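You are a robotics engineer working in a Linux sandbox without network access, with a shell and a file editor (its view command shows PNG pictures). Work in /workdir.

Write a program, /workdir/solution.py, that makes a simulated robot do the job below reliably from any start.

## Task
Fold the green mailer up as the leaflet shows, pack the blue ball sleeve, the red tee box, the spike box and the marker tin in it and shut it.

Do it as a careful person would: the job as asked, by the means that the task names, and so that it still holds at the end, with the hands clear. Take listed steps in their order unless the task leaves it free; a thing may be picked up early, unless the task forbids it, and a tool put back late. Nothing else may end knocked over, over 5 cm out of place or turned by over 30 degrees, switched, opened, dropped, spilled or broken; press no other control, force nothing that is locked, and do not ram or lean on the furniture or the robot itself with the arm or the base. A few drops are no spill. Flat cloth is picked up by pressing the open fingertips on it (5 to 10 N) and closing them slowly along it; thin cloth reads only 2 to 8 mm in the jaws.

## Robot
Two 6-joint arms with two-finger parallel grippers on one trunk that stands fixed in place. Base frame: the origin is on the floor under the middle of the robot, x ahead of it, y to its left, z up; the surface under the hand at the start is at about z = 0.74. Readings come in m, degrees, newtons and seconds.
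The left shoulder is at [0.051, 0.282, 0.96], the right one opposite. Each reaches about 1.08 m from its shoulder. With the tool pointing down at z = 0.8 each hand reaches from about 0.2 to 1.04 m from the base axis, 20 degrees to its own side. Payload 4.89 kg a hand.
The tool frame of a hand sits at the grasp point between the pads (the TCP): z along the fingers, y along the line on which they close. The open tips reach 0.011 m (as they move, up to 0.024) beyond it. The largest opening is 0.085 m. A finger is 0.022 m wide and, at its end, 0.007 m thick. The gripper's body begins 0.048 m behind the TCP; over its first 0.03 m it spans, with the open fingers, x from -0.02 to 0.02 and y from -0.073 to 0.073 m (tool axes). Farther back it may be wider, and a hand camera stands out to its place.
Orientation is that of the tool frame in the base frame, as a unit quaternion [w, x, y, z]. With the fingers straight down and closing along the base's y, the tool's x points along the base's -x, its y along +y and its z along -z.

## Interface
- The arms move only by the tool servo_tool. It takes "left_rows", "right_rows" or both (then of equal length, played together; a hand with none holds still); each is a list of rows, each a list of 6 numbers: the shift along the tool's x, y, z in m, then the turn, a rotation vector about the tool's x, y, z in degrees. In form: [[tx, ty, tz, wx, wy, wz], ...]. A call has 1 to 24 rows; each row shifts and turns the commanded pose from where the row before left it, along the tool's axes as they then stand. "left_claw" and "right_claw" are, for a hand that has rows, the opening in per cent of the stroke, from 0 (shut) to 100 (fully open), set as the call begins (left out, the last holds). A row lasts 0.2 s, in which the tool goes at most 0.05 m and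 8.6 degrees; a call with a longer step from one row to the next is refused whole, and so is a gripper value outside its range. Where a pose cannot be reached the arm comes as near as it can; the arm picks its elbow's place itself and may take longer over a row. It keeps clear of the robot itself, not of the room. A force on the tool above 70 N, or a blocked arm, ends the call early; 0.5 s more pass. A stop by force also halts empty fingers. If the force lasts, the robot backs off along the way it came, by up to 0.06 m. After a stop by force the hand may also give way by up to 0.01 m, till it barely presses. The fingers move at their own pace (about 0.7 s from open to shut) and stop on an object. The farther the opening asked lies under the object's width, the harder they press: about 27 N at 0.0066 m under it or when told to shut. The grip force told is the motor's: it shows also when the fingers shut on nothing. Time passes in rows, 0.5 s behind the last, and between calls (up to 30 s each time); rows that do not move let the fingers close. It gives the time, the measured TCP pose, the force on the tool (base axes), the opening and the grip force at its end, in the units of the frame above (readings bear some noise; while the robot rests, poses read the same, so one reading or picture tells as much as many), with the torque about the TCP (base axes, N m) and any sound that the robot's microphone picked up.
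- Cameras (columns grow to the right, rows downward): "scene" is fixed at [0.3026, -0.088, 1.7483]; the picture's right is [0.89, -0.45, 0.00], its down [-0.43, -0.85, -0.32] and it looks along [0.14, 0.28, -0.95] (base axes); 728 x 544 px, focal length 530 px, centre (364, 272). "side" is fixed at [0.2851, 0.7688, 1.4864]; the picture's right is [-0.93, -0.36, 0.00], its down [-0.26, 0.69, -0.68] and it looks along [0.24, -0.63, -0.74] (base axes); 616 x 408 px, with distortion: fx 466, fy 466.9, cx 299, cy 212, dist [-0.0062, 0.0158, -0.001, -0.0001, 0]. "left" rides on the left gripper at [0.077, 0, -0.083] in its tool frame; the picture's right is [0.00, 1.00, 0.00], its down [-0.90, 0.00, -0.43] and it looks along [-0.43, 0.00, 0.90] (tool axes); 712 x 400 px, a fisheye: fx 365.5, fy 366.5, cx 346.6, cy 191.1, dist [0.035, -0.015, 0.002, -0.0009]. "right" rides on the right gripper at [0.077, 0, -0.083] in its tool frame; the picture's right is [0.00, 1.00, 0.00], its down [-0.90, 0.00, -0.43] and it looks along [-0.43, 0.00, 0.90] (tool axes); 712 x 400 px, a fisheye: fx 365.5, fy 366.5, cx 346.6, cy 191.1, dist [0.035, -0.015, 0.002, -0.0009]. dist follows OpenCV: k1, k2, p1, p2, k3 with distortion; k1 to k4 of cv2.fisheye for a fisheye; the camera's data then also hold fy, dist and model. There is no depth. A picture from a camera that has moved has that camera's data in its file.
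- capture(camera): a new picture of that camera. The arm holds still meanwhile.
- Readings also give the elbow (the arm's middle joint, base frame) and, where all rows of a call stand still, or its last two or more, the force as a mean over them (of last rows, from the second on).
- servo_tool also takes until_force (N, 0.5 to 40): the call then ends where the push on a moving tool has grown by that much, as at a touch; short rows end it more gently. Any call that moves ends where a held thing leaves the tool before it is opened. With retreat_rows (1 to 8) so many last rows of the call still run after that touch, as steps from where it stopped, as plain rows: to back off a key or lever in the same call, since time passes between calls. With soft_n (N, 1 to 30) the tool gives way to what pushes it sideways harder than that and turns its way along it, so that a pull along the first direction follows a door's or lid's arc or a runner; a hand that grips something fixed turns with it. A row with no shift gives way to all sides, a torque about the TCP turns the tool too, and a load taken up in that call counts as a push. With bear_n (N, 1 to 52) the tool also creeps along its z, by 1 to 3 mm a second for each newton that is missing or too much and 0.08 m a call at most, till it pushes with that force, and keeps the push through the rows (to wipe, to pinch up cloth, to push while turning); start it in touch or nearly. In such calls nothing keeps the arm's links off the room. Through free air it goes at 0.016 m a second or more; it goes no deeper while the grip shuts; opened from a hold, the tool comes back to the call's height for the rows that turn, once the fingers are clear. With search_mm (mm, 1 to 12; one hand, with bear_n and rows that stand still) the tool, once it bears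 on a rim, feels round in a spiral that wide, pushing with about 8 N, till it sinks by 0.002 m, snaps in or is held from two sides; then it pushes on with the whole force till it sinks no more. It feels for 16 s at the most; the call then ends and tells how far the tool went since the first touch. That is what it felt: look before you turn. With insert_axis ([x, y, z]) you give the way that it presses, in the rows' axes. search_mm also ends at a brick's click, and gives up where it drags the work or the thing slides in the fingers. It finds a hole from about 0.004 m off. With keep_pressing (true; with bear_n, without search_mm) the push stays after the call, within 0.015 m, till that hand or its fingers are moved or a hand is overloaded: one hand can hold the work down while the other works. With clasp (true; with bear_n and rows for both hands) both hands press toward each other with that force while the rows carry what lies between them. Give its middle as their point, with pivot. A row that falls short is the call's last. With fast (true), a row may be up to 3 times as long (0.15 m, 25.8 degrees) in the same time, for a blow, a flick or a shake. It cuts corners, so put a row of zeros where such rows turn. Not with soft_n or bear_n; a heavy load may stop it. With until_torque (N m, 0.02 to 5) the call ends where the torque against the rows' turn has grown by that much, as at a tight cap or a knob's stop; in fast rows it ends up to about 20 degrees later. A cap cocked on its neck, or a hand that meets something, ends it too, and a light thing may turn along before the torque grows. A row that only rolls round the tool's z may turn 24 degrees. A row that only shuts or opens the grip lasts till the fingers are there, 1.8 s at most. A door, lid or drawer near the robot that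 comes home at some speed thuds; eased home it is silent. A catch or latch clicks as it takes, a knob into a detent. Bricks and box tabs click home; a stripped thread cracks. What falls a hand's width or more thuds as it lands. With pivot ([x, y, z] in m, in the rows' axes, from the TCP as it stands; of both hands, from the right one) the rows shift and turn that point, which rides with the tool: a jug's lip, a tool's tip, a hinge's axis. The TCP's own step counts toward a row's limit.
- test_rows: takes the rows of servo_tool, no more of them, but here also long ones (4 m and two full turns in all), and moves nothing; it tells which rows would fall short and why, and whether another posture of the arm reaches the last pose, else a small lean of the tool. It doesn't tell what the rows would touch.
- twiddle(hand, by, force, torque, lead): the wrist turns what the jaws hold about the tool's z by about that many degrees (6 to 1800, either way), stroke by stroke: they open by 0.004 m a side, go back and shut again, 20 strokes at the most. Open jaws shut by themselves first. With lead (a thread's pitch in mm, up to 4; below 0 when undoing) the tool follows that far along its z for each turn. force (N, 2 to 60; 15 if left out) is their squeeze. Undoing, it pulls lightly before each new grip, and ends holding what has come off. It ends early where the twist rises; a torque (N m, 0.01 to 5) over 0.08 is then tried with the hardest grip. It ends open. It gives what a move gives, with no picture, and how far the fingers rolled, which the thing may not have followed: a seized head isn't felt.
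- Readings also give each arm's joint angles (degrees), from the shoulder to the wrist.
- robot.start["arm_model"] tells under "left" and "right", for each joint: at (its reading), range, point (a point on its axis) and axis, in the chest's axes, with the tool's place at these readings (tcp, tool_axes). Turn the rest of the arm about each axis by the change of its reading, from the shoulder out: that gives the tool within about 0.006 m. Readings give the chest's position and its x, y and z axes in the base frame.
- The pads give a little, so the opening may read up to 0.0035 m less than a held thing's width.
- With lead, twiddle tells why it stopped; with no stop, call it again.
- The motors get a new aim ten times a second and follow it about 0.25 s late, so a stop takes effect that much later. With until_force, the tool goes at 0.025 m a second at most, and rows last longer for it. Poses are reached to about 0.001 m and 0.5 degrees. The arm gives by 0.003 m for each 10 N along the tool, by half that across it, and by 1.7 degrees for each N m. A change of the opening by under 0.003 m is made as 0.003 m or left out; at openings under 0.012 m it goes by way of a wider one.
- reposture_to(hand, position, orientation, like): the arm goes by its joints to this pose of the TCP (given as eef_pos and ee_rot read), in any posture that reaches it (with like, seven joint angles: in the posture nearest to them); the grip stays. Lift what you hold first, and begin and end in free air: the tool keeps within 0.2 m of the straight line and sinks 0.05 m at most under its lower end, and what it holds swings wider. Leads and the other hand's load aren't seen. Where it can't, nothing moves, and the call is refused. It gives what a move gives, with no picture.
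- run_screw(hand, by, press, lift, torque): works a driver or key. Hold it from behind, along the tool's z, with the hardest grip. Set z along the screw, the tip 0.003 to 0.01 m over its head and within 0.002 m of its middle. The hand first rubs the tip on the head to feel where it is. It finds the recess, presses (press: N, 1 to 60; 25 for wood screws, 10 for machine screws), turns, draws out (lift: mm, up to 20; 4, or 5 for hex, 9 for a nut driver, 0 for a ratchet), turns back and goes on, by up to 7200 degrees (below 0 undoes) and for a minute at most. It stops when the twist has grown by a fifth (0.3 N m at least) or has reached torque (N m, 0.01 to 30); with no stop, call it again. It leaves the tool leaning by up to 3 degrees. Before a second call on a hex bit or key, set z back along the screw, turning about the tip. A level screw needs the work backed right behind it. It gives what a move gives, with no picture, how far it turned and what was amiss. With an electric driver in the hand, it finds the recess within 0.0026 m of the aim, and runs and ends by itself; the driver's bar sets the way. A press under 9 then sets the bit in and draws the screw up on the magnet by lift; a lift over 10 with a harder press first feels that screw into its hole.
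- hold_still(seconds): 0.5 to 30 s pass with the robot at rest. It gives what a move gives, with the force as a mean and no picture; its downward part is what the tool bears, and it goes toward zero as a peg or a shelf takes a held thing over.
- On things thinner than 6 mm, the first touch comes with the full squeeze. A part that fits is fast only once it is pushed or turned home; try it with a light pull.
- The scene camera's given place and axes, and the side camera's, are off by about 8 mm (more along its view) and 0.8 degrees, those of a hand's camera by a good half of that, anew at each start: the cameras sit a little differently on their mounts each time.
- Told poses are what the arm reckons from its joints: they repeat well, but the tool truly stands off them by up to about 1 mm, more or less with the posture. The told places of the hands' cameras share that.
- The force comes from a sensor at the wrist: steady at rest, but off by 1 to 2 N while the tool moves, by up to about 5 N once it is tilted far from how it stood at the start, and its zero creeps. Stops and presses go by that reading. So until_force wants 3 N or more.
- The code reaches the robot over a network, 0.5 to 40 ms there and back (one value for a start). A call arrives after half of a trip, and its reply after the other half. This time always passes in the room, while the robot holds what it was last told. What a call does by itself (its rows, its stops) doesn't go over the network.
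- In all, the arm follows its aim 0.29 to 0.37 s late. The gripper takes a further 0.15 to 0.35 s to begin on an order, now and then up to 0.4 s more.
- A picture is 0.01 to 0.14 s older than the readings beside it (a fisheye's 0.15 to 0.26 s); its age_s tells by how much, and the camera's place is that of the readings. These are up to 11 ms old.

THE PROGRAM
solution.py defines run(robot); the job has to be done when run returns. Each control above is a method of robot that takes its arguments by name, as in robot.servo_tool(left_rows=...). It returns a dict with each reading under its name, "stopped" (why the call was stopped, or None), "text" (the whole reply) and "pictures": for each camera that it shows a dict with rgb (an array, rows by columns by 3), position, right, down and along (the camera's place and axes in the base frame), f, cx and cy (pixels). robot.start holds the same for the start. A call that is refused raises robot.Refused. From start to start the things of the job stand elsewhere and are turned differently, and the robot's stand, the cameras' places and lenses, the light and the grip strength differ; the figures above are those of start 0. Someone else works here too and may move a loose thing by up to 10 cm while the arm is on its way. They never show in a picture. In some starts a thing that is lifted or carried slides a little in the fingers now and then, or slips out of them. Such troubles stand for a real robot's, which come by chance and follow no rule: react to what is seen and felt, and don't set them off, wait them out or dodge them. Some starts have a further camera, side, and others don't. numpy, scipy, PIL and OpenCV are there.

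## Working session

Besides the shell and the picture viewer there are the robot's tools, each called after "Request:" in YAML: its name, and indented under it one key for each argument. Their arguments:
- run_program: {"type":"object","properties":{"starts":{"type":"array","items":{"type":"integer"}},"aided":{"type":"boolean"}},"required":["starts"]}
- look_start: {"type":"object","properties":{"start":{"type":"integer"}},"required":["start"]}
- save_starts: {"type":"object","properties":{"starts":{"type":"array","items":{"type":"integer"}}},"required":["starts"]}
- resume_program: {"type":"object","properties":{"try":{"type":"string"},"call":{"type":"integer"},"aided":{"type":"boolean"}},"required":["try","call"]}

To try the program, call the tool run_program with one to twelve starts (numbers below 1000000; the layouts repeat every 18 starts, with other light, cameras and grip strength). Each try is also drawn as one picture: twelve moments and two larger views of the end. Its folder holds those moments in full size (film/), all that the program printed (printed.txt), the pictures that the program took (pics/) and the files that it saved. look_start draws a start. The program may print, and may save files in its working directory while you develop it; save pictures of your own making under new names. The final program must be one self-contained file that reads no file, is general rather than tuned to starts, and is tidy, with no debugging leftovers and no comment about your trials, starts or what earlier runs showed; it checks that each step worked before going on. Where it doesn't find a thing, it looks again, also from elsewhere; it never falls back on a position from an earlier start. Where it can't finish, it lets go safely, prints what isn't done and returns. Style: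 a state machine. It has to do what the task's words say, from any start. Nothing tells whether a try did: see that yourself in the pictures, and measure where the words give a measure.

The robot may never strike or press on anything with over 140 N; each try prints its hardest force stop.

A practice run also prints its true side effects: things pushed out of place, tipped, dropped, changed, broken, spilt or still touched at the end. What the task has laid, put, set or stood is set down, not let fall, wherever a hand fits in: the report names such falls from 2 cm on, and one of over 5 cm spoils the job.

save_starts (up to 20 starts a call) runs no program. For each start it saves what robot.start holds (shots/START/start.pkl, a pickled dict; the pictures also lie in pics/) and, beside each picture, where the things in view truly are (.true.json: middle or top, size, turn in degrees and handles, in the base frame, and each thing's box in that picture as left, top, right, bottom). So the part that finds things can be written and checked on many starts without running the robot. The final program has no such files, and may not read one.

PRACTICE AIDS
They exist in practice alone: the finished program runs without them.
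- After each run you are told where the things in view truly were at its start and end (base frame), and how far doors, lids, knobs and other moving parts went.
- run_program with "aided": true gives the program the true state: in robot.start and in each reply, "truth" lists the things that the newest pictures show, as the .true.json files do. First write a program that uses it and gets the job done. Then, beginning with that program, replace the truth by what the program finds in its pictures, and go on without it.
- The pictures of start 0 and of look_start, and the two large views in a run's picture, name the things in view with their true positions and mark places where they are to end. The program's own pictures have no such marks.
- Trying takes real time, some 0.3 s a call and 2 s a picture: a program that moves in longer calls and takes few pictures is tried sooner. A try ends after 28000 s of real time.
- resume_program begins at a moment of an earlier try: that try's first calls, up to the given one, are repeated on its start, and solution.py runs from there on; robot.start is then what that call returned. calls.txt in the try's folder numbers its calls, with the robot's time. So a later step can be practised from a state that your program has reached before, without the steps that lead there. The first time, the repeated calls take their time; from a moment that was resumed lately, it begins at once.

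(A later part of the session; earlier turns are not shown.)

```bash
cd /workdir; ls; ls dev; wc -l dev/*.py; cat dev/lib.py
```

```text
__pycache__
dev
pics
runs
shots
solution.py
start0
v
cam.py
e1.py
e10.py
e11.py
e12.py
e13.py
e14.py
e15.py
e16.py
e17.py
e18.py
e19.py
e2.py
e20.py
e21.py
e22.py
e22_ok.py
e23.py
e3.py
e4.py
e5.py
e6.py
e7.py
e8.py
e9.py
ear_s2.py
ear_search.py
feas.py
film.py
geo.py
layouts.pkl
lib.py
mk.sh
mock.py
model.py
mont.py
off.py
prim.py
side.py
t1.py
t2.py
t3.py
t4.py
wing_s.py
    23 dev/cam.py
    21 dev/e1.py
    46 dev/e10.py
    10 dev/e11.py
    53 dev/e12.py
     8 dev/e13.py
    47 dev/e14.py
    15 dev/e15.py
    58 dev/e16.py
    38 dev/e17.py
    33 dev/e18.py
    48 dev/e19.py
    30 dev/e2.py
    56 dev/e20.py
   202 dev/e21.py
   223 dev/e22.py
   223 dev/e22_ok.py
    30 dev/e23.py
    30 dev/e3.py
    39 dev/e4.py
    44 dev/e5.py
    12 dev/e6.py
     5 dev/e7.py
    26 dev/e8.py
    22 dev/e9.py
    25 dev/ear_s2.py
    23 dev/ear_search.py
    39 dev/feas.py
    11 dev/film.py
    94 dev/geo.py
   110 dev/lib.py
    32 dev/mock.py
    27 dev/model.py
    14 dev/mont.py
     3 dev/off.py
   192 dev/prim.py
    38 dev/side.py
    18 dev/t1.py
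     5 dev/t2.py
    10 dev/t3.py
    37 dev/t4.py
    32 dev/wing_s.py
  2052 total
import numpy as np, time, json, pickle, os
from scipy.spatial.transform import Rotation as Rot
np.set_printoptions(precision=1,suppress=True,linewidth=200)
def quat_R(q): return Rot.from_quat([q[1],q[2],q[3],q[0]]).as_matrix()
def rot(ax,d):
    ax=np.array(ax,float); return Rot.from_rotvec(ax/np.linalg.norm(ax)*d,degrees=True).as_matrix()
def Rz(d): return rot([0,0,1],d)
def Ry(d): return rot([0,1,0],d)
def Rx(d): return rot([1,0,0],d)
def T(R=np.eye(3),p=(0,0,0)):
    M=np.eye(4); M[:3,:3]=R; M[:3,3]=p; return M
def inv(M): return T(M[:3,:3].T,-M[:3,:3].T@M[:3,3])
def lerp(A,B,s):
    w=Rot.from_matrix(A[:3,:3].T@B[:3,:3]).as_rotvec()
    return T(A[:3,:3]@Rot.from_rotvec(w*s).as_matrix(),A[:3,3]*(1-s)+B[:3,3]*s)
def dist(A,B):
    return np.linalg.norm(A[:3,3]-B[:3,3]), np.degrees(Rot.from_matrix(A[:3,:3].T@B[:3,:3]).magnitude())
def reach(w):  # mm beyond the TCP at opening w mm
    return 24-(56.9-np.sqrt(57.15**2-(w/2-5.4)**2))
def ori(cam,lean=0,toward=0):
    """fingers down, camera side (tool x) at azimuth cam; wrist leaned by `lean` toward azimuth `toward` (mailer frame)"""
    R=Rz(cam)@np.diag([1.,-1,-1])
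    a=np.radians(toward)
    return rot([-np.sin(a),np.cos(a),0],lean)@R
def tip(p,R,at=(0,0),w=0):
    """TCP pose (mm, mailer frame) that puts tip point `at` (tool x,y) at p"""
    return T(R,np.array(p,float)-R@np.array([at[0],at[1],reach(w)]))
def low(R,w=0):
    """height of tip centre over lowest tip corner"""
    return abs(R[2,0])*11+abs(R[2,1])*(w/2+7)
SH={'back wall':'B','front wall':'F','lid':'lid','tuck flap':'tuck','left lid wing':'wL','right lid wing':'wR','left back ear':'eBL','right back ear':'eBR','left front ear':'eFL','right front ear':'eFR','left outer wall':'oL','right outer wall':'oR','left wall top':'tL','right wall top':'tR','left inner wall':'iL','right inner wall':'iR'}
HANDS=('left','right')
class Bot:
    def __init__(s,robot):
        s.robot=robot; s.r=robot.start; s.truth={}; s.note(s.r)
        s.cmd={h:s.meas(h) for h in HANDS}
        s.M=np.eye(4); s.n=0; s.watch=[]; s.last={}
        s.sync()
    def note(s,r):
        s.now={t['name']:t for t in r.get('truth',[])}
        s.truth.update(s.now)
    def sync(s):
        t=s.truth.get('green mailer')
        if t: s.M=T(Rz(t['yaw']),[t['centre'][0]*1000,t['centre'][1]*1000,740])
    def meas(s,h): return T(quat_R(s.r[h+'_ee_rot']),np.array(s.r[h+'_eef_pos'])*1000)
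    def cur(s,h): return inv(s.M)@s.cmd[h]
    def act(s,h): return inv(s.M)@s.meas(h)
    def tipnow(s,h,at=(0,0)):
        return (s.act(h)@np.array([at[0],at[1],reach(s.r[h+'_gripper_width']*1000),1]))[:3]
    def force(s,h): return s.M[:3,:3].T@np.array(s.r[h+'_contact_force'])
    def angles(s):
        o=[]
        for n,k in SH.items():
            t=s.now.get('green mailer '+n)
            if t and abs(t['now']-s.last.get(k,0))>=1.5: o.append('%s=%.0f'%(k,t['now'])); s.last[k]=t['now']
            if not t and k in s.watch: o.append(k+'?')
        t=s.now.get('green mailer')
        if t:
            p=(inv(s.M)@np.append(np.array(t['centre'])*1000,1))[:3]
            o.append('| %.0f %.0f %.0f y%.0f t%s'%(*p,t['yaw']-np.degrees(np.arctan2(s.M[1,0],s.M[0,0])),t.get('tilt')))
        return ' '.join(o)
    def log(s,tag,hs=HANDS):
        x=[l for l in s.r['text'].split('\n') if not l.startswith(('t:','left_','right_','chest','left joints','right joints','stops so'))]
        x=['(%s%.0f)'%(h[0],np.linalg.norm(s.force(h))) for h in HANDS if h not in hs and np.linalg.norm(s.force(h))>2.5]+x
        print('#%d'%s.n,tag,'t%.0f'%s.r['t'],*['%s %s F%s w%.1f g%.0f'%(h[0].upper(),s.tipnow(h),s.force(h),s.r[h+'_gripper_width']*1000,s.r[h+'_finger_force']) for h in hs],s.angles(),*[l[:160] for l in x],flush=True)
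    def move(s,left=None,right=None,lw=None,rw=None,step=40,turn=8,tag='',hold=0,**kw):
        P={h:([p] if isinstance(p,np.ndarray) else list(p)) for h,p in (('left',left),('right',right)) if p is not None}
        for h,w in (('left',lw),('right',rw)):
            if w is not None and h not in P: P[h]=[s.cur(h)]
        n=max(len(p) for p in P.values())
        for h in P: P[h]=[s.cmd[h]]+[s.M@p for p in P[h]]+[s.M@P[h][-1]]*(n-len(P[h]))
        Q={h:[] for h in P}
        for i in range(n):
            k=int(max([1]+[np.ceil(max(d/step,a/turn)-1e-6) for d,a in (dist(P[h][i],P[h][i+1]) for h in P)]))
            for h in P: Q[h]+=[lerp(P[h][i],P[h][i+1],(j+1)/k) for j in range(k)]
        for h in P: Q[h]+=[Q[h][-1]]*hold
        N=len(next(iter(Q.values())))
        for i in range(0,N,24):
            a={}
            for h in Q:
                rows=[];A=s.cmd[h]
                for B in Q[h][i:i+24]:
                    D=inv(A)@B; A=B
                    rows.append([float(x) for x in list(D[:3,3]/1000)+list(Rot.from_matrix(D[:3,:3]).as_rotvec(degrees=True))])
                a[h+'_rows']=rows; s.cmd[h]=A
                w=lw if h=='left' else rw
                if w is not None and i==0: a[h+'_claw']=float(np.clip(w/85*100,0,100))
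            s.r=s.robot.servo_tool(**a,**kw); s.n+=1; s.note(s.r)
            if s.r['stopped'] or 'out of reach' in s.r['text']:
                print('   STOP',s.n,s.r['stopped'])
                for h in Q: s.cmd[h]=s.meas(h)
                break
        if tag is not None: s.log(tag,list(P))
        if getattr(s,'strict',0) and ('out of reach' in s.r['text'] or 'passed its limit' in s.r['text']): s.log('ABORT'); raise SystemExit
        return s.r['stopped']
    def wait(s,t,tag='wait'):
        s.r=s.robot.hold_still(seconds=t); s.n+=1; s.note(s.r); s.log(tag,[])
    def cap(s,*cams):
        for c in cams:
            r=s.robot.capture(camera=c); s.n+=1; s.note(r); print('#%d'%s.n,'cap',c,s.angles(),flush=True)
        return r['pictures'][c]
    def shift(s,h,d):
        A=s.cur(h); A[:3,3]+=d; return A
    def drift(s):
        for h in HANDS: print('  drift',h,(s.meas(h)-s.cmd[h])[:3,3],'%.2f'%dist(s.meas(h),s.cmd[h])[1],np.array(s.r[h+'_joint angles']))
import builtins
def print(*a,**k):
    k.pop('flush',None)
    with open('log.txt','a') as f: builtins.print(*a,file=f,**k)
def start_no(): return int(os.getcwd().split('start')[-1].split('_')[0])
```

```bash
cd /workdir/dev; cat model.py prim.py side.py
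```

```text
def mirror(P): return [(-u,v) for u,v in P][::-1]
def flipv(P): return [(u,-v) for u,v in P][::-1]
def rect(u0,u1,v0,v1): return [(u0,v0),(u1,v0),(u1,v1),(u0,v1)]
EAR=[(97.5,59.5),(149,59.5),(149,104),(124,118),(97.5,120)]
WING=[(90,125),(104,129),(118,138),(132,152),(146,173),(146,205),(90,226)]
PANELS={'base':(None,None,None,rect(-100.5,100.5,-56.5,56.5)),
 'F':('base',(0,-56.5),(0,-1),rect(-97.5,97.5,-121.5,-56.5)),
 'B':('base',(0,56.5),(0,1),rect(-97.5,97.5,56.5,123)),
 'lid':('B',(0,123),(0,1),rect(-90,90,123,233)),
 'tuck':('lid',(0,233),(0,1),[(-84.5,233),(84.5,233),(84.5,275),(79,287),(67,292),(-67,292),(-79,287),(-84.5,275)])}
for _s,_k in ((1,'R'),(-1,'L')):
    _m=(lambda P:P) if _s>0 else mirror
    PANELS['eB'+_k]=('B',(97.5*_s,0),(_s,0),_m(EAR))
    PANELS['eF'+_k]=('F',(97.5*_s,0),(_s,0),_m(flipv(EAR)))
    PANELS['w'+_k]=('lid',(90*_s,0),(_s,0),_m(WING))
    PANELS['o'+_k]=('base',(100.5*_s,0),(_s,0),_m(rect(100.5,168,-57.5,57.5)))
    PANELS['t'+_k]=('o'+_k,(168*_s,0),(_s,0),_m(rect(168,175,-56,56)))
    PANELS['i'+_k]=('t'+_k,(175*_s,0),(_s,0),_m([(175,-54),(237.5,-50.5),(237.5,50.5),(175,54)]))
def frames(A):
    """4x4 of each panel: flat blank coordinates (u,v,0 = mid-plane) -> mailer frame"""
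    F={}
    for n,(par,p,o,poly) in PANELS.items():
        if par is None: F[n]=T(p=(0,0,1.5)); continue
        R=rot([o[1],-o[0],0],A.get(n,0)+1e-9); p=np.array([p[0],p[1],0.])
        F[n]=F[par]@T(R,p-R@p)
    return F
def pt(A,n,u,v,h=0): return (frames(A)[n]@[u,v,h,1])[:3]
def d2(a): a=np.radians(a); return np.array([np.cos(a),np.sin(a)])
def chain_pt(lens,angs,s=None):
    """point on the outer face of a chain (out, up) at length s from the first hinge; also its direction"""
    p=np.array([0,1.5]);a=0
    if s is None: s=sum(lens)
    for i,(L,t) in enumerate(zip(lens,angs)):
        a+=t
        if s<=L or i==len(lens)-1: return p+d2(a)*s+1.5*d2(a-90),a
        p=p+d2(a)*L; s-=L
def plane_pose(hinge,az,q,lean,cam_out):
    """leading bottom edge of the shut tip at q=(out,up) in the fold plane; az = outward azimuth; lean>0 outward"""
    R=ori(az if cam_out else az+180,lean,az)
    o=d2(az)
    p=[hinge[0]+o[0]*q[0],hinge[1]+o[1]*q[0],q[1]]
    return tip(p,R,at=(-11 if cam_out else 11,0))
def press(b,h,p,R,w,depth=7,other=None):
    b.move(**{h:tip([p[0],p[1],p[2]+low(R,w)+4],R,w=w)},tag=None)
    b.move(**{h:tip([p[0],p[1],p[2]+low(R,w)-depth],R,w=w)},step=3,hold=2,tag='press')
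def catch(b,h,hinge,az,L,cam_out,over=1.5):
    P=lambda q:plane_pose(hinge,az,q,0,cam_out)
    b.move(**{h:[P([L+6,30]),P([L+6,4])]},tag=None)
    b.move(**{h:P([L+6,-1.0])},step=2,hold=2,tag='table')
    b.move(**{h:[P([L+5,0.3]),P([L-over,0.3])]},step=2,hold=2,tag='edge')
def nick(b,h,hinge,az,L,cam_out,upto=62,over=2.5,more=1.5,lean=-5):
    """lift a single flat flap by its edge till its crease takes a set"""
    P=lambda q,l=lean:plane_pose(hinge,az,np.array(q,float),l,cam_out)
    b.move(**{h:[P([L+6,30]),P([L+6,4])]},tag=None)
    b.move(**{h:P([L+6,-1.0])},step=2,hold=1,tag=None)
    b.move(**{h:[P([L+3,-0.2]),P([L-over,-0.2])]},step=2,hold=1,tag='edge')
    path=[]
    for a in np.linspace(0,upto,13)[1:]:
        r=L-over-more*a/upto
        path.append(P(np.array([0,1.5])+r*d2(a)+1.2*d2(a-90)))
    b.move(**{h:path},hold=0,tag='nick')
    q=np.array([0,1.5])+(L+8)*d2(upto-4)
    b.move(**{h:[P(q),P([L+10,q[1]])]},tag='free')
def lift_edge(b,h,hinge,az,L,cam_out,upto,lean0,lean1,over=2.5,more=1.5,tag='lift',first=False,free=True):
    P=lambda q,l:plane_pose(hinge,az,np.array(q,float),l,cam_out)
    if first: b.move(**{h:P([L+7,40],lean0)},tag=None)
    b.move(**{h:[P([L+7,4],lean0)]},tag=None)
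    path=[P([L+6,1.5],lean0),P([L+5,-0.6],lean0),P([L+3,-0.6],lean0),P([L+1,-0.6],lean0),P([L-1,-0.6],lean0),P([L-over,-0.6],lean0),P([L-over,-0.6],lean0)]
    b.move(**{h:path},step=3,hold=0,tag='edge')
    path=[]
    for a in np.linspace(0,upto,int(upto/4)+1)[1:]:
        r=L-over-more*a/upto
        path.append(P(np.array([0,1.5])+r*d2(a)+2.1*d2(a-90),lean0+(lean1-lean0)*a/upto))
    b.move(**{h:path},hold=0,tag=tag)
    if free:
        q=np.array([0,1.5])+(L+8)*d2(upto-4)
        b.move(**{h:[P(q,lean1),P([L+8,q[1]],lean1)]},tag='free')
def hinge_pt(lens,angs):
    p=np.array([0,1.5]);a=0
    for L,t in zip(lens,angs):
        a+=t; p=p+d2(a)*L
    return p
def tuck_pose(u,B,lid,th,s=55,dr=0):
    """TCP pinching the tuck, whose absolute direction is th"""
    q=hinge_pt((66.5,110),(B,lid)); e=q-[0,1.5]; q=q+dr*e/np.linalg.norm(e)+s*d2(th)
    return T(ori(180,90-th,90),[u,56.5+q[0],q[1]])
def keys(f,K,n=4):
    P=[]
    for k0,k1 in zip(K[:-1],K[1:]):
        for s in np.linspace(0,1,n+1)[1:]: P.append(f(*(np.array(k0,float)*(1-s)+np.array(k1,float)*s)))
    return P
def hold_on(b,h,p,R,w,depth,z=90):
    b.move(**{h:[b.shift(h,[0,0,max(0,z-b.tipnow(h)[2])]),tip([p[0],p[1],z],R,w=w)],h[0]+'w':w},tag=None)
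    press(b,h,[p[0],p[1],3],R,w,depth)
def up(b,h,z=120): b.move(**{h:b.shift(h,[0,0,max(0,z-b.tipnow(h)[2])])},tag=None)
def ear_pose(s,f,e,wall=88,gap=0,r=40,z=24):
    """s=+1 right, f=+1 back"""
    Tn=frames({'B':wall,'F':wall,('eB' if f>0 else 'eF')+('R' if s>0 else 'L'):e})[('eB' if f>0 else 'eF')+('R' if s>0 else 'L')]
    p=(Tn@[s*(97.5+r),f*(56.5+z),-1.5-gap,1])[:3]; n=-Tn[:3,2]
    k=np.clip((e-80)/65,0,1)
    if f>0: lean,tw,cam=38-8*k,-55*k,-45-45*k
    else: lean,tw,cam=20,0,-45-45*k
    if s<0: tw,cam=180-tw,180-cam
    R=ori(cam,lean,tw)
    return tip(p+n*(abs(n@R[:,0])*11+abs(n@R[:,1])*7),R)
def ear(b,h,s,f,upto=158):
    E=lambda e,gap=0:ear_pose(s,f,e,gap=gap)
    A=E(-20,14); pre=A.copy(); pre[:3,3]+=[s*45,0,0]; hi=pre.copy(); hi[2,3]+=90
    b.move(**{h:[hi,pre,A]},tag=None)
    b.move(**{h:keys(E,[(-20,),(upto,)],17)},hold=2,tag='ear'); b.wait(10)
    P=keys(E,[(upto,0),(85,6)],6); Q=P[-1].copy(); Q[:3,3]+=[s*30,0,0]; Z=Q.copy(); Z[2,3]+=90
    b.move(**{h:P+[Q,Z]},tag='off')
def nick1(b,h,hinge,az,L,cam_out,upto=72,lean=-8,over=2.5,more=2.5,dwell=5):
    P=lambda q:plane_pose(hinge,az,np.array(q,float),lean,cam_out)
    b.move(**{h:[P([L+7,40]),P([L+7,4])]},tag=None)
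    b.move(**{h:[P([L+6,1.5]),P([L+5,-0.3]),P([L+1,-0.3]),P([L-over,-0.3]),P([L-over,-0.3])]},step=2,tag='edge')
    f=lambda a:P(np.array([0,1.5])+(L-over-more*a/upto)*d2(a)+1.8*d2(a-90))
    b.move(**{h:keys(f,[(0,),(upto,)],18)},tag='lift')
    if dwell: b.wait(dwell)
    q=np.array([0,1.5])+(L+8)*d2(upto-6)
    b.move(**{h:[P(q),P([L+10,q[1]])]},tag='free')
def side_pose(s,o,phi,along,w,corner,drop=0,dz=0,do=0):
    """inner finger's back corner (corner=7) or pad corner (0) on the outer face of the inner wall"""
    q,a=chain_pt((67.5,7,65.5),(o,phi/2,phi/2),74.5+along)
    out=100.5+q[0]+corner+w/2+do
    return tip([s*out,0,q[1]-drop+dz],ori(-90),w=w)
def side_nick(b,h,s):
    g='left' if h=='right' else 'right'
    az=0 if s>0 else 180
    up(b,g,110);up(b,h,110)
    R=ori(az+180,6,az+180)
    b.move(**{g:[tip([-s*150,-20,110],ori(-90)),tip([-s*52,0,110],R)],g[0]+'w':0,
       h:[plane_pose((s*175,0),az,[72,110],-8,True)],h[0]+'w':0},tag='go')
    press(b,g,[-s*52,0,3],R,0,8); b.sync()
    nick1(b,h,(s*175,0),az,65.5,True,dwell=0,upto=66)
def side_roll(b,h,s,w=70):
    S=lambda *a,**k:side_pose(s,*a,**k)
    A=S(0,18,65.5,w,7,drop=12,do=6); Z=A.copy(); Z[2,3]+=70
    b.move(**{h:[Z,A],h[0]+'w':w},tag='at')
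    f=lambda o,phi,drop:S(o,phi,65.5,w,7,drop=drop,do=-1.0)
    b.move(**{h:keys(f,[(0,20,14),(0,35,22),(3,52,23),(11,64,23),(20,70,23)],3)},hold=1,tag='s1')
    f=lambda o,phi,al:S(o,phi,al,w,7)
    b.move(**{h:keys(f,[(20,70,42.5),(45,82,42)],4)},hold=1,tag='s2')
    b.move(**{h:keys(f,[(45,82,42),(70,94,42),(80,100,42)],3)},hold=1,tag='s3')
    b.cap('side')
    f=lambda o,phi,al:S(o,phi,al,w,0)
    b.move(**{h:keys(f,[(80,100,35),(87,110,37),(90,125,40)],3)},hold=1,tag='s4')
    b.cap('side')
    for ww,ui,z in ((60,62,45),(50,62,43),(42,63,38),(34,71,31),(26,78,26),(19,85,23),(13,91,22)):
        b.move(**{h:tip([s*(ui+ww/2),0,z],ori(-90),w=ww),h[0]+'w':ww},hold=2,step=5,tag='sq%d'%ww)
    b.move(**{h:tip([s*97,0,21],ori(-90),w=10),h[0]+'w':5},hold=4,tag='shut')
    b.cap('side')
    b.move(**{h[0]+'w':30},hold=4,tag='open')
    up(b,h,100)
def need(b,name,lo,hi=999):
    for n,k in SH.items():
        if k==name:
            v=b.truth['green mailer '+n]['now']
            if not lo<=v<=hi: raise RuntimeError('FAILED %s=%.0f'%(name,v))
def nick2(b,h,hinge,az,L,cam_out,upto=60,lean=-8,N=9,n=12):
    P=lambda q:plane_pose(hinge,az,np.array(q,float),lean,cam_out)
    b.move(**{h:[P([L+7,30]),P([L+7,4]),P([L+5,-0.3])]},tag=None)
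    ax=P([0,0])[:3,:3].T@np.append(-d2(az),0)
    kw=dict(bear_n=N,insert_axis=[float(x) for x in ax])
    b.move(**{h:[P([L+2,-0.3]),P([L,-0.3])]},hold=3,tag='edge',**kw)
    b.drift()
    d=(b.act(h)-b.cur(h))[:3,3]; print(d)
    f=lambda a:P(np.array([0,1.5])+L*d2(a)+1.8*d2(a-90))
    b.move(**{h:keys(f,[(0,),(upto,)],n)},tag='lift',**kw)
    b.drift()
    q=np.array([0,1.5])+(L+12)*d2(upto-6)
    b.move(**{h:[P(q),P([L+12,q[1]])]},tag='free')
    b.drift()
def nick3(b,h,hinge,az,L,cam_out,upto=58,lean=-4,N=12,more=3):
    P=lambda q:plane_pose(hinge,az,np.array(q,float),lean,cam_out)
    o=np.append(d2(az),0)
    b.move(**{h:P([L+9,25])},tag=None)
    for k in range(3):
        b.move(**{h:[P([L+9,4]),P([L+7,-0.3])]},tag=None)
        r=L-1.5
        b.move(**{h:P([r,-0.3])},step=5,hold=1,tag='edge')
        for j in range(3):
            n=b.force(h)@o
            if n>N-3: break
            r-=min(3,(N-n)/3.5)
            b.move(**{h:P([r,-0.3])},hold=1,tag='edge+')
        f=lambda a:P(np.array([0,1.5])+np.array([r-L,0])+(L-more*min(a/40,1))*d2(a)+1.8*d2(a-90))
        b.move(**{h:keys(f,[(0,),(30,)],10)},tag='lift')
        if b.force(h)@o>3.5: break
        b.move(**{h:P([L+9,35])},tag='again')
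    b.move(**{h:keys(f,[(30,),(upto,)],5)},tag='lift')
    q=np.array([0,1.5])+(L+8)*d2(upto-6)
    b.move(**{h:[P(q),P([L+10,q[1]])]},tag='free')
def nick4(b,h,hinge,az,L,cam_out,upto=60,lean=-3,N=20):
    P=lambda q:plane_pose(hinge,az,np.array(q,float),lean,cam_out)
    o=np.append(d2(az),0)
    for k in range(3):
        b.move(**{h:[P([L+9,25]),P([L+9,4]),P([L+7,-0.4])]},step=49,tag=None)
        r=L-3
        b.move(**{h:P([r,-0.4])},step=5,hold=0,tag='edge')
        for j in range(4):
            n=b.force(h)@o
            if n>N-4: break
            r-=min(4,(N-n)/3.5)
            b.move(**{h:P([r,-0.4])},hold=0,tag='edge+')
        n=b.force(h)@o; e=r+n/3.5-L
        f=lambda a:P(np.array([e,1.5])+(L-n/3.5-min(a/20,1))*d2(a)+1.9*d2(a-90))
        b.move(**{h:keys(f,[(0,),(upto,)],10)},tag='lift')
        if np.linalg.norm(b.force(h))>6: break
        b.move(**{h:P([L+9,60])},tag='again')
    q=np.array([0,1.5])+(L+8)*d2(upto-6)
    b.move(**{h:[P(q),P([L+10,q[1]])]},tag='free')
def ear2(b,h,s,f,upto=160,dwell=8):
    E=lambda e,gap=0:ear_pose(s,f,e,gap=gap)
    A=E(-32,12); pre=A.copy(); pre[:3,3]+=[s*45,0,0]; hi=pre.copy(); hi[2,3]+=90
    b.move(**{h:[hi,pre,A]},step=49,tag=None)
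    b.move(**{h:keys(E,[(-32,),(upto,)],16)},hold=0,tag='ear'); b.wait(dwell)
    P=keys(E,[(upto,0),(88,6)],5); Q=P[-1].copy(); Q[:3,3]+=[s*30,0,0]; Z=Q.copy(); Z[2,3]+=90
    b.move(**{h:P+[Q,Z]},step=49,tag='off')
def CP(s,o,t,i,r,lean,gap=0,drop=0):
    """shut hand, leading bottom edge on the outer face of the inner wall"""
    q,a=chain_pt((67.5,7,65.5),(o,t,i),74.5+r)
    q=q+gap*d2(a-90)-drop*d2(90-lean)
    q[1]=max(q[1],1.5)
    return plane_pose((s*100.5,-8),0 if s>0 else 180,q,lean,True)
def SP(s,o,t,i,r,w,gap=0):
    q,a=chain_pt((67.5,7,65.5),(o,t,i),74.5+r); q=q+gap*d2(a-90)
    corner=7*np.clip((190-a)/20,0,1)
    return tip([s*(100.5+q[0]+corner+w/2),0,q[1]],ori(-90),w=w)
def steps(b,h,f,K,n=3):
    for k0,k1 in zip(K[:-1],K[1:]):
        b.move(**{h:keys(f,[k0,k1],n)},hold=1,tag=str(k1))

def pass1(b,h,s):
    f=lambda o,i,drop,gap:CP(s,o,8,i,65.5,0,gap,drop)
    b.move(**{h:[plane_pose((s*100.5,-8),0 if s>0 else 180,[150,8],0,True)]+keys(f,[(0,12,16,-1),(0,27,20,-1),(5,44,20,-1),(15,54,20,-1),(28,54,20,-1)],3)},tag='p1a')
    f=lambda o,i,gap:CP(s,o,8,i,45.5,0,gap)
    b.move(**{h:keys(f,[(28,54,-1),(60,56,0),(92,56,0)],4)},hold=10,tag='p1b')
    b.move(**{h:keys(f,[(92,56,0),(60,36,0),(40,25,10)],3)},tag='p1c')
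def pass2(b,h,s):
    f=lambda o,t,i,lean,gap:CP(s,o,t,i,11,lean,gap)
    b.move(**{h:f(46,0,30,25,22)},tag=None)
    steps(b,h,f,[(46,0,30,25,22),(46,0,30,25,0),(90,4,38,5,0),(91,30,45,-8,0),(91,60,45,-18,0),(91,85,45,-22,0)])
    b.cap('side'); b.wait(3)
    b.move(**{h:keys(f,[(91,85,45,-22,0),(88,45,35,-5,2),(60,35,30,0,8),(45,30,30,0,25)],3)},tag='p2off')
def pass3(b,h,s,w=70):
    f=lambda o,t,i,r,gap:SP(s,o,t,i,r,w,gap)
    up(b,h,150)
    A=f(50,38,30,42,18); Z=A.copy(); Z[2,3]+=60
    b.move(**{h:[Z,A],h[0]+'w':w},tag='at')
    steps(b,h,f,[(50,38,30,42,18),(50,38,30,42,0),(90,60,45,42,0),(92,88,45,42,0),(91,90,60,42,0)])
    for ww,ui,z in ((34,77,29),(22,84,27),(14,90,25)):
        b.move(**{h:tip([s*(ui+ww/2),0,z],ori(-90),w=ww),h[0]+'w':ww},hold=1,step=5,tag='sq%d'%ww)
    b.move(**{h:tip([s*97.3,0,24],ori(-90),w=10),h[0]+'w':7},hold=3,tag='shut')
    b.cap('side')
    b.move(**{h[0]+'w':30},hold=3,tag='open')
    up(b,h,100)
```

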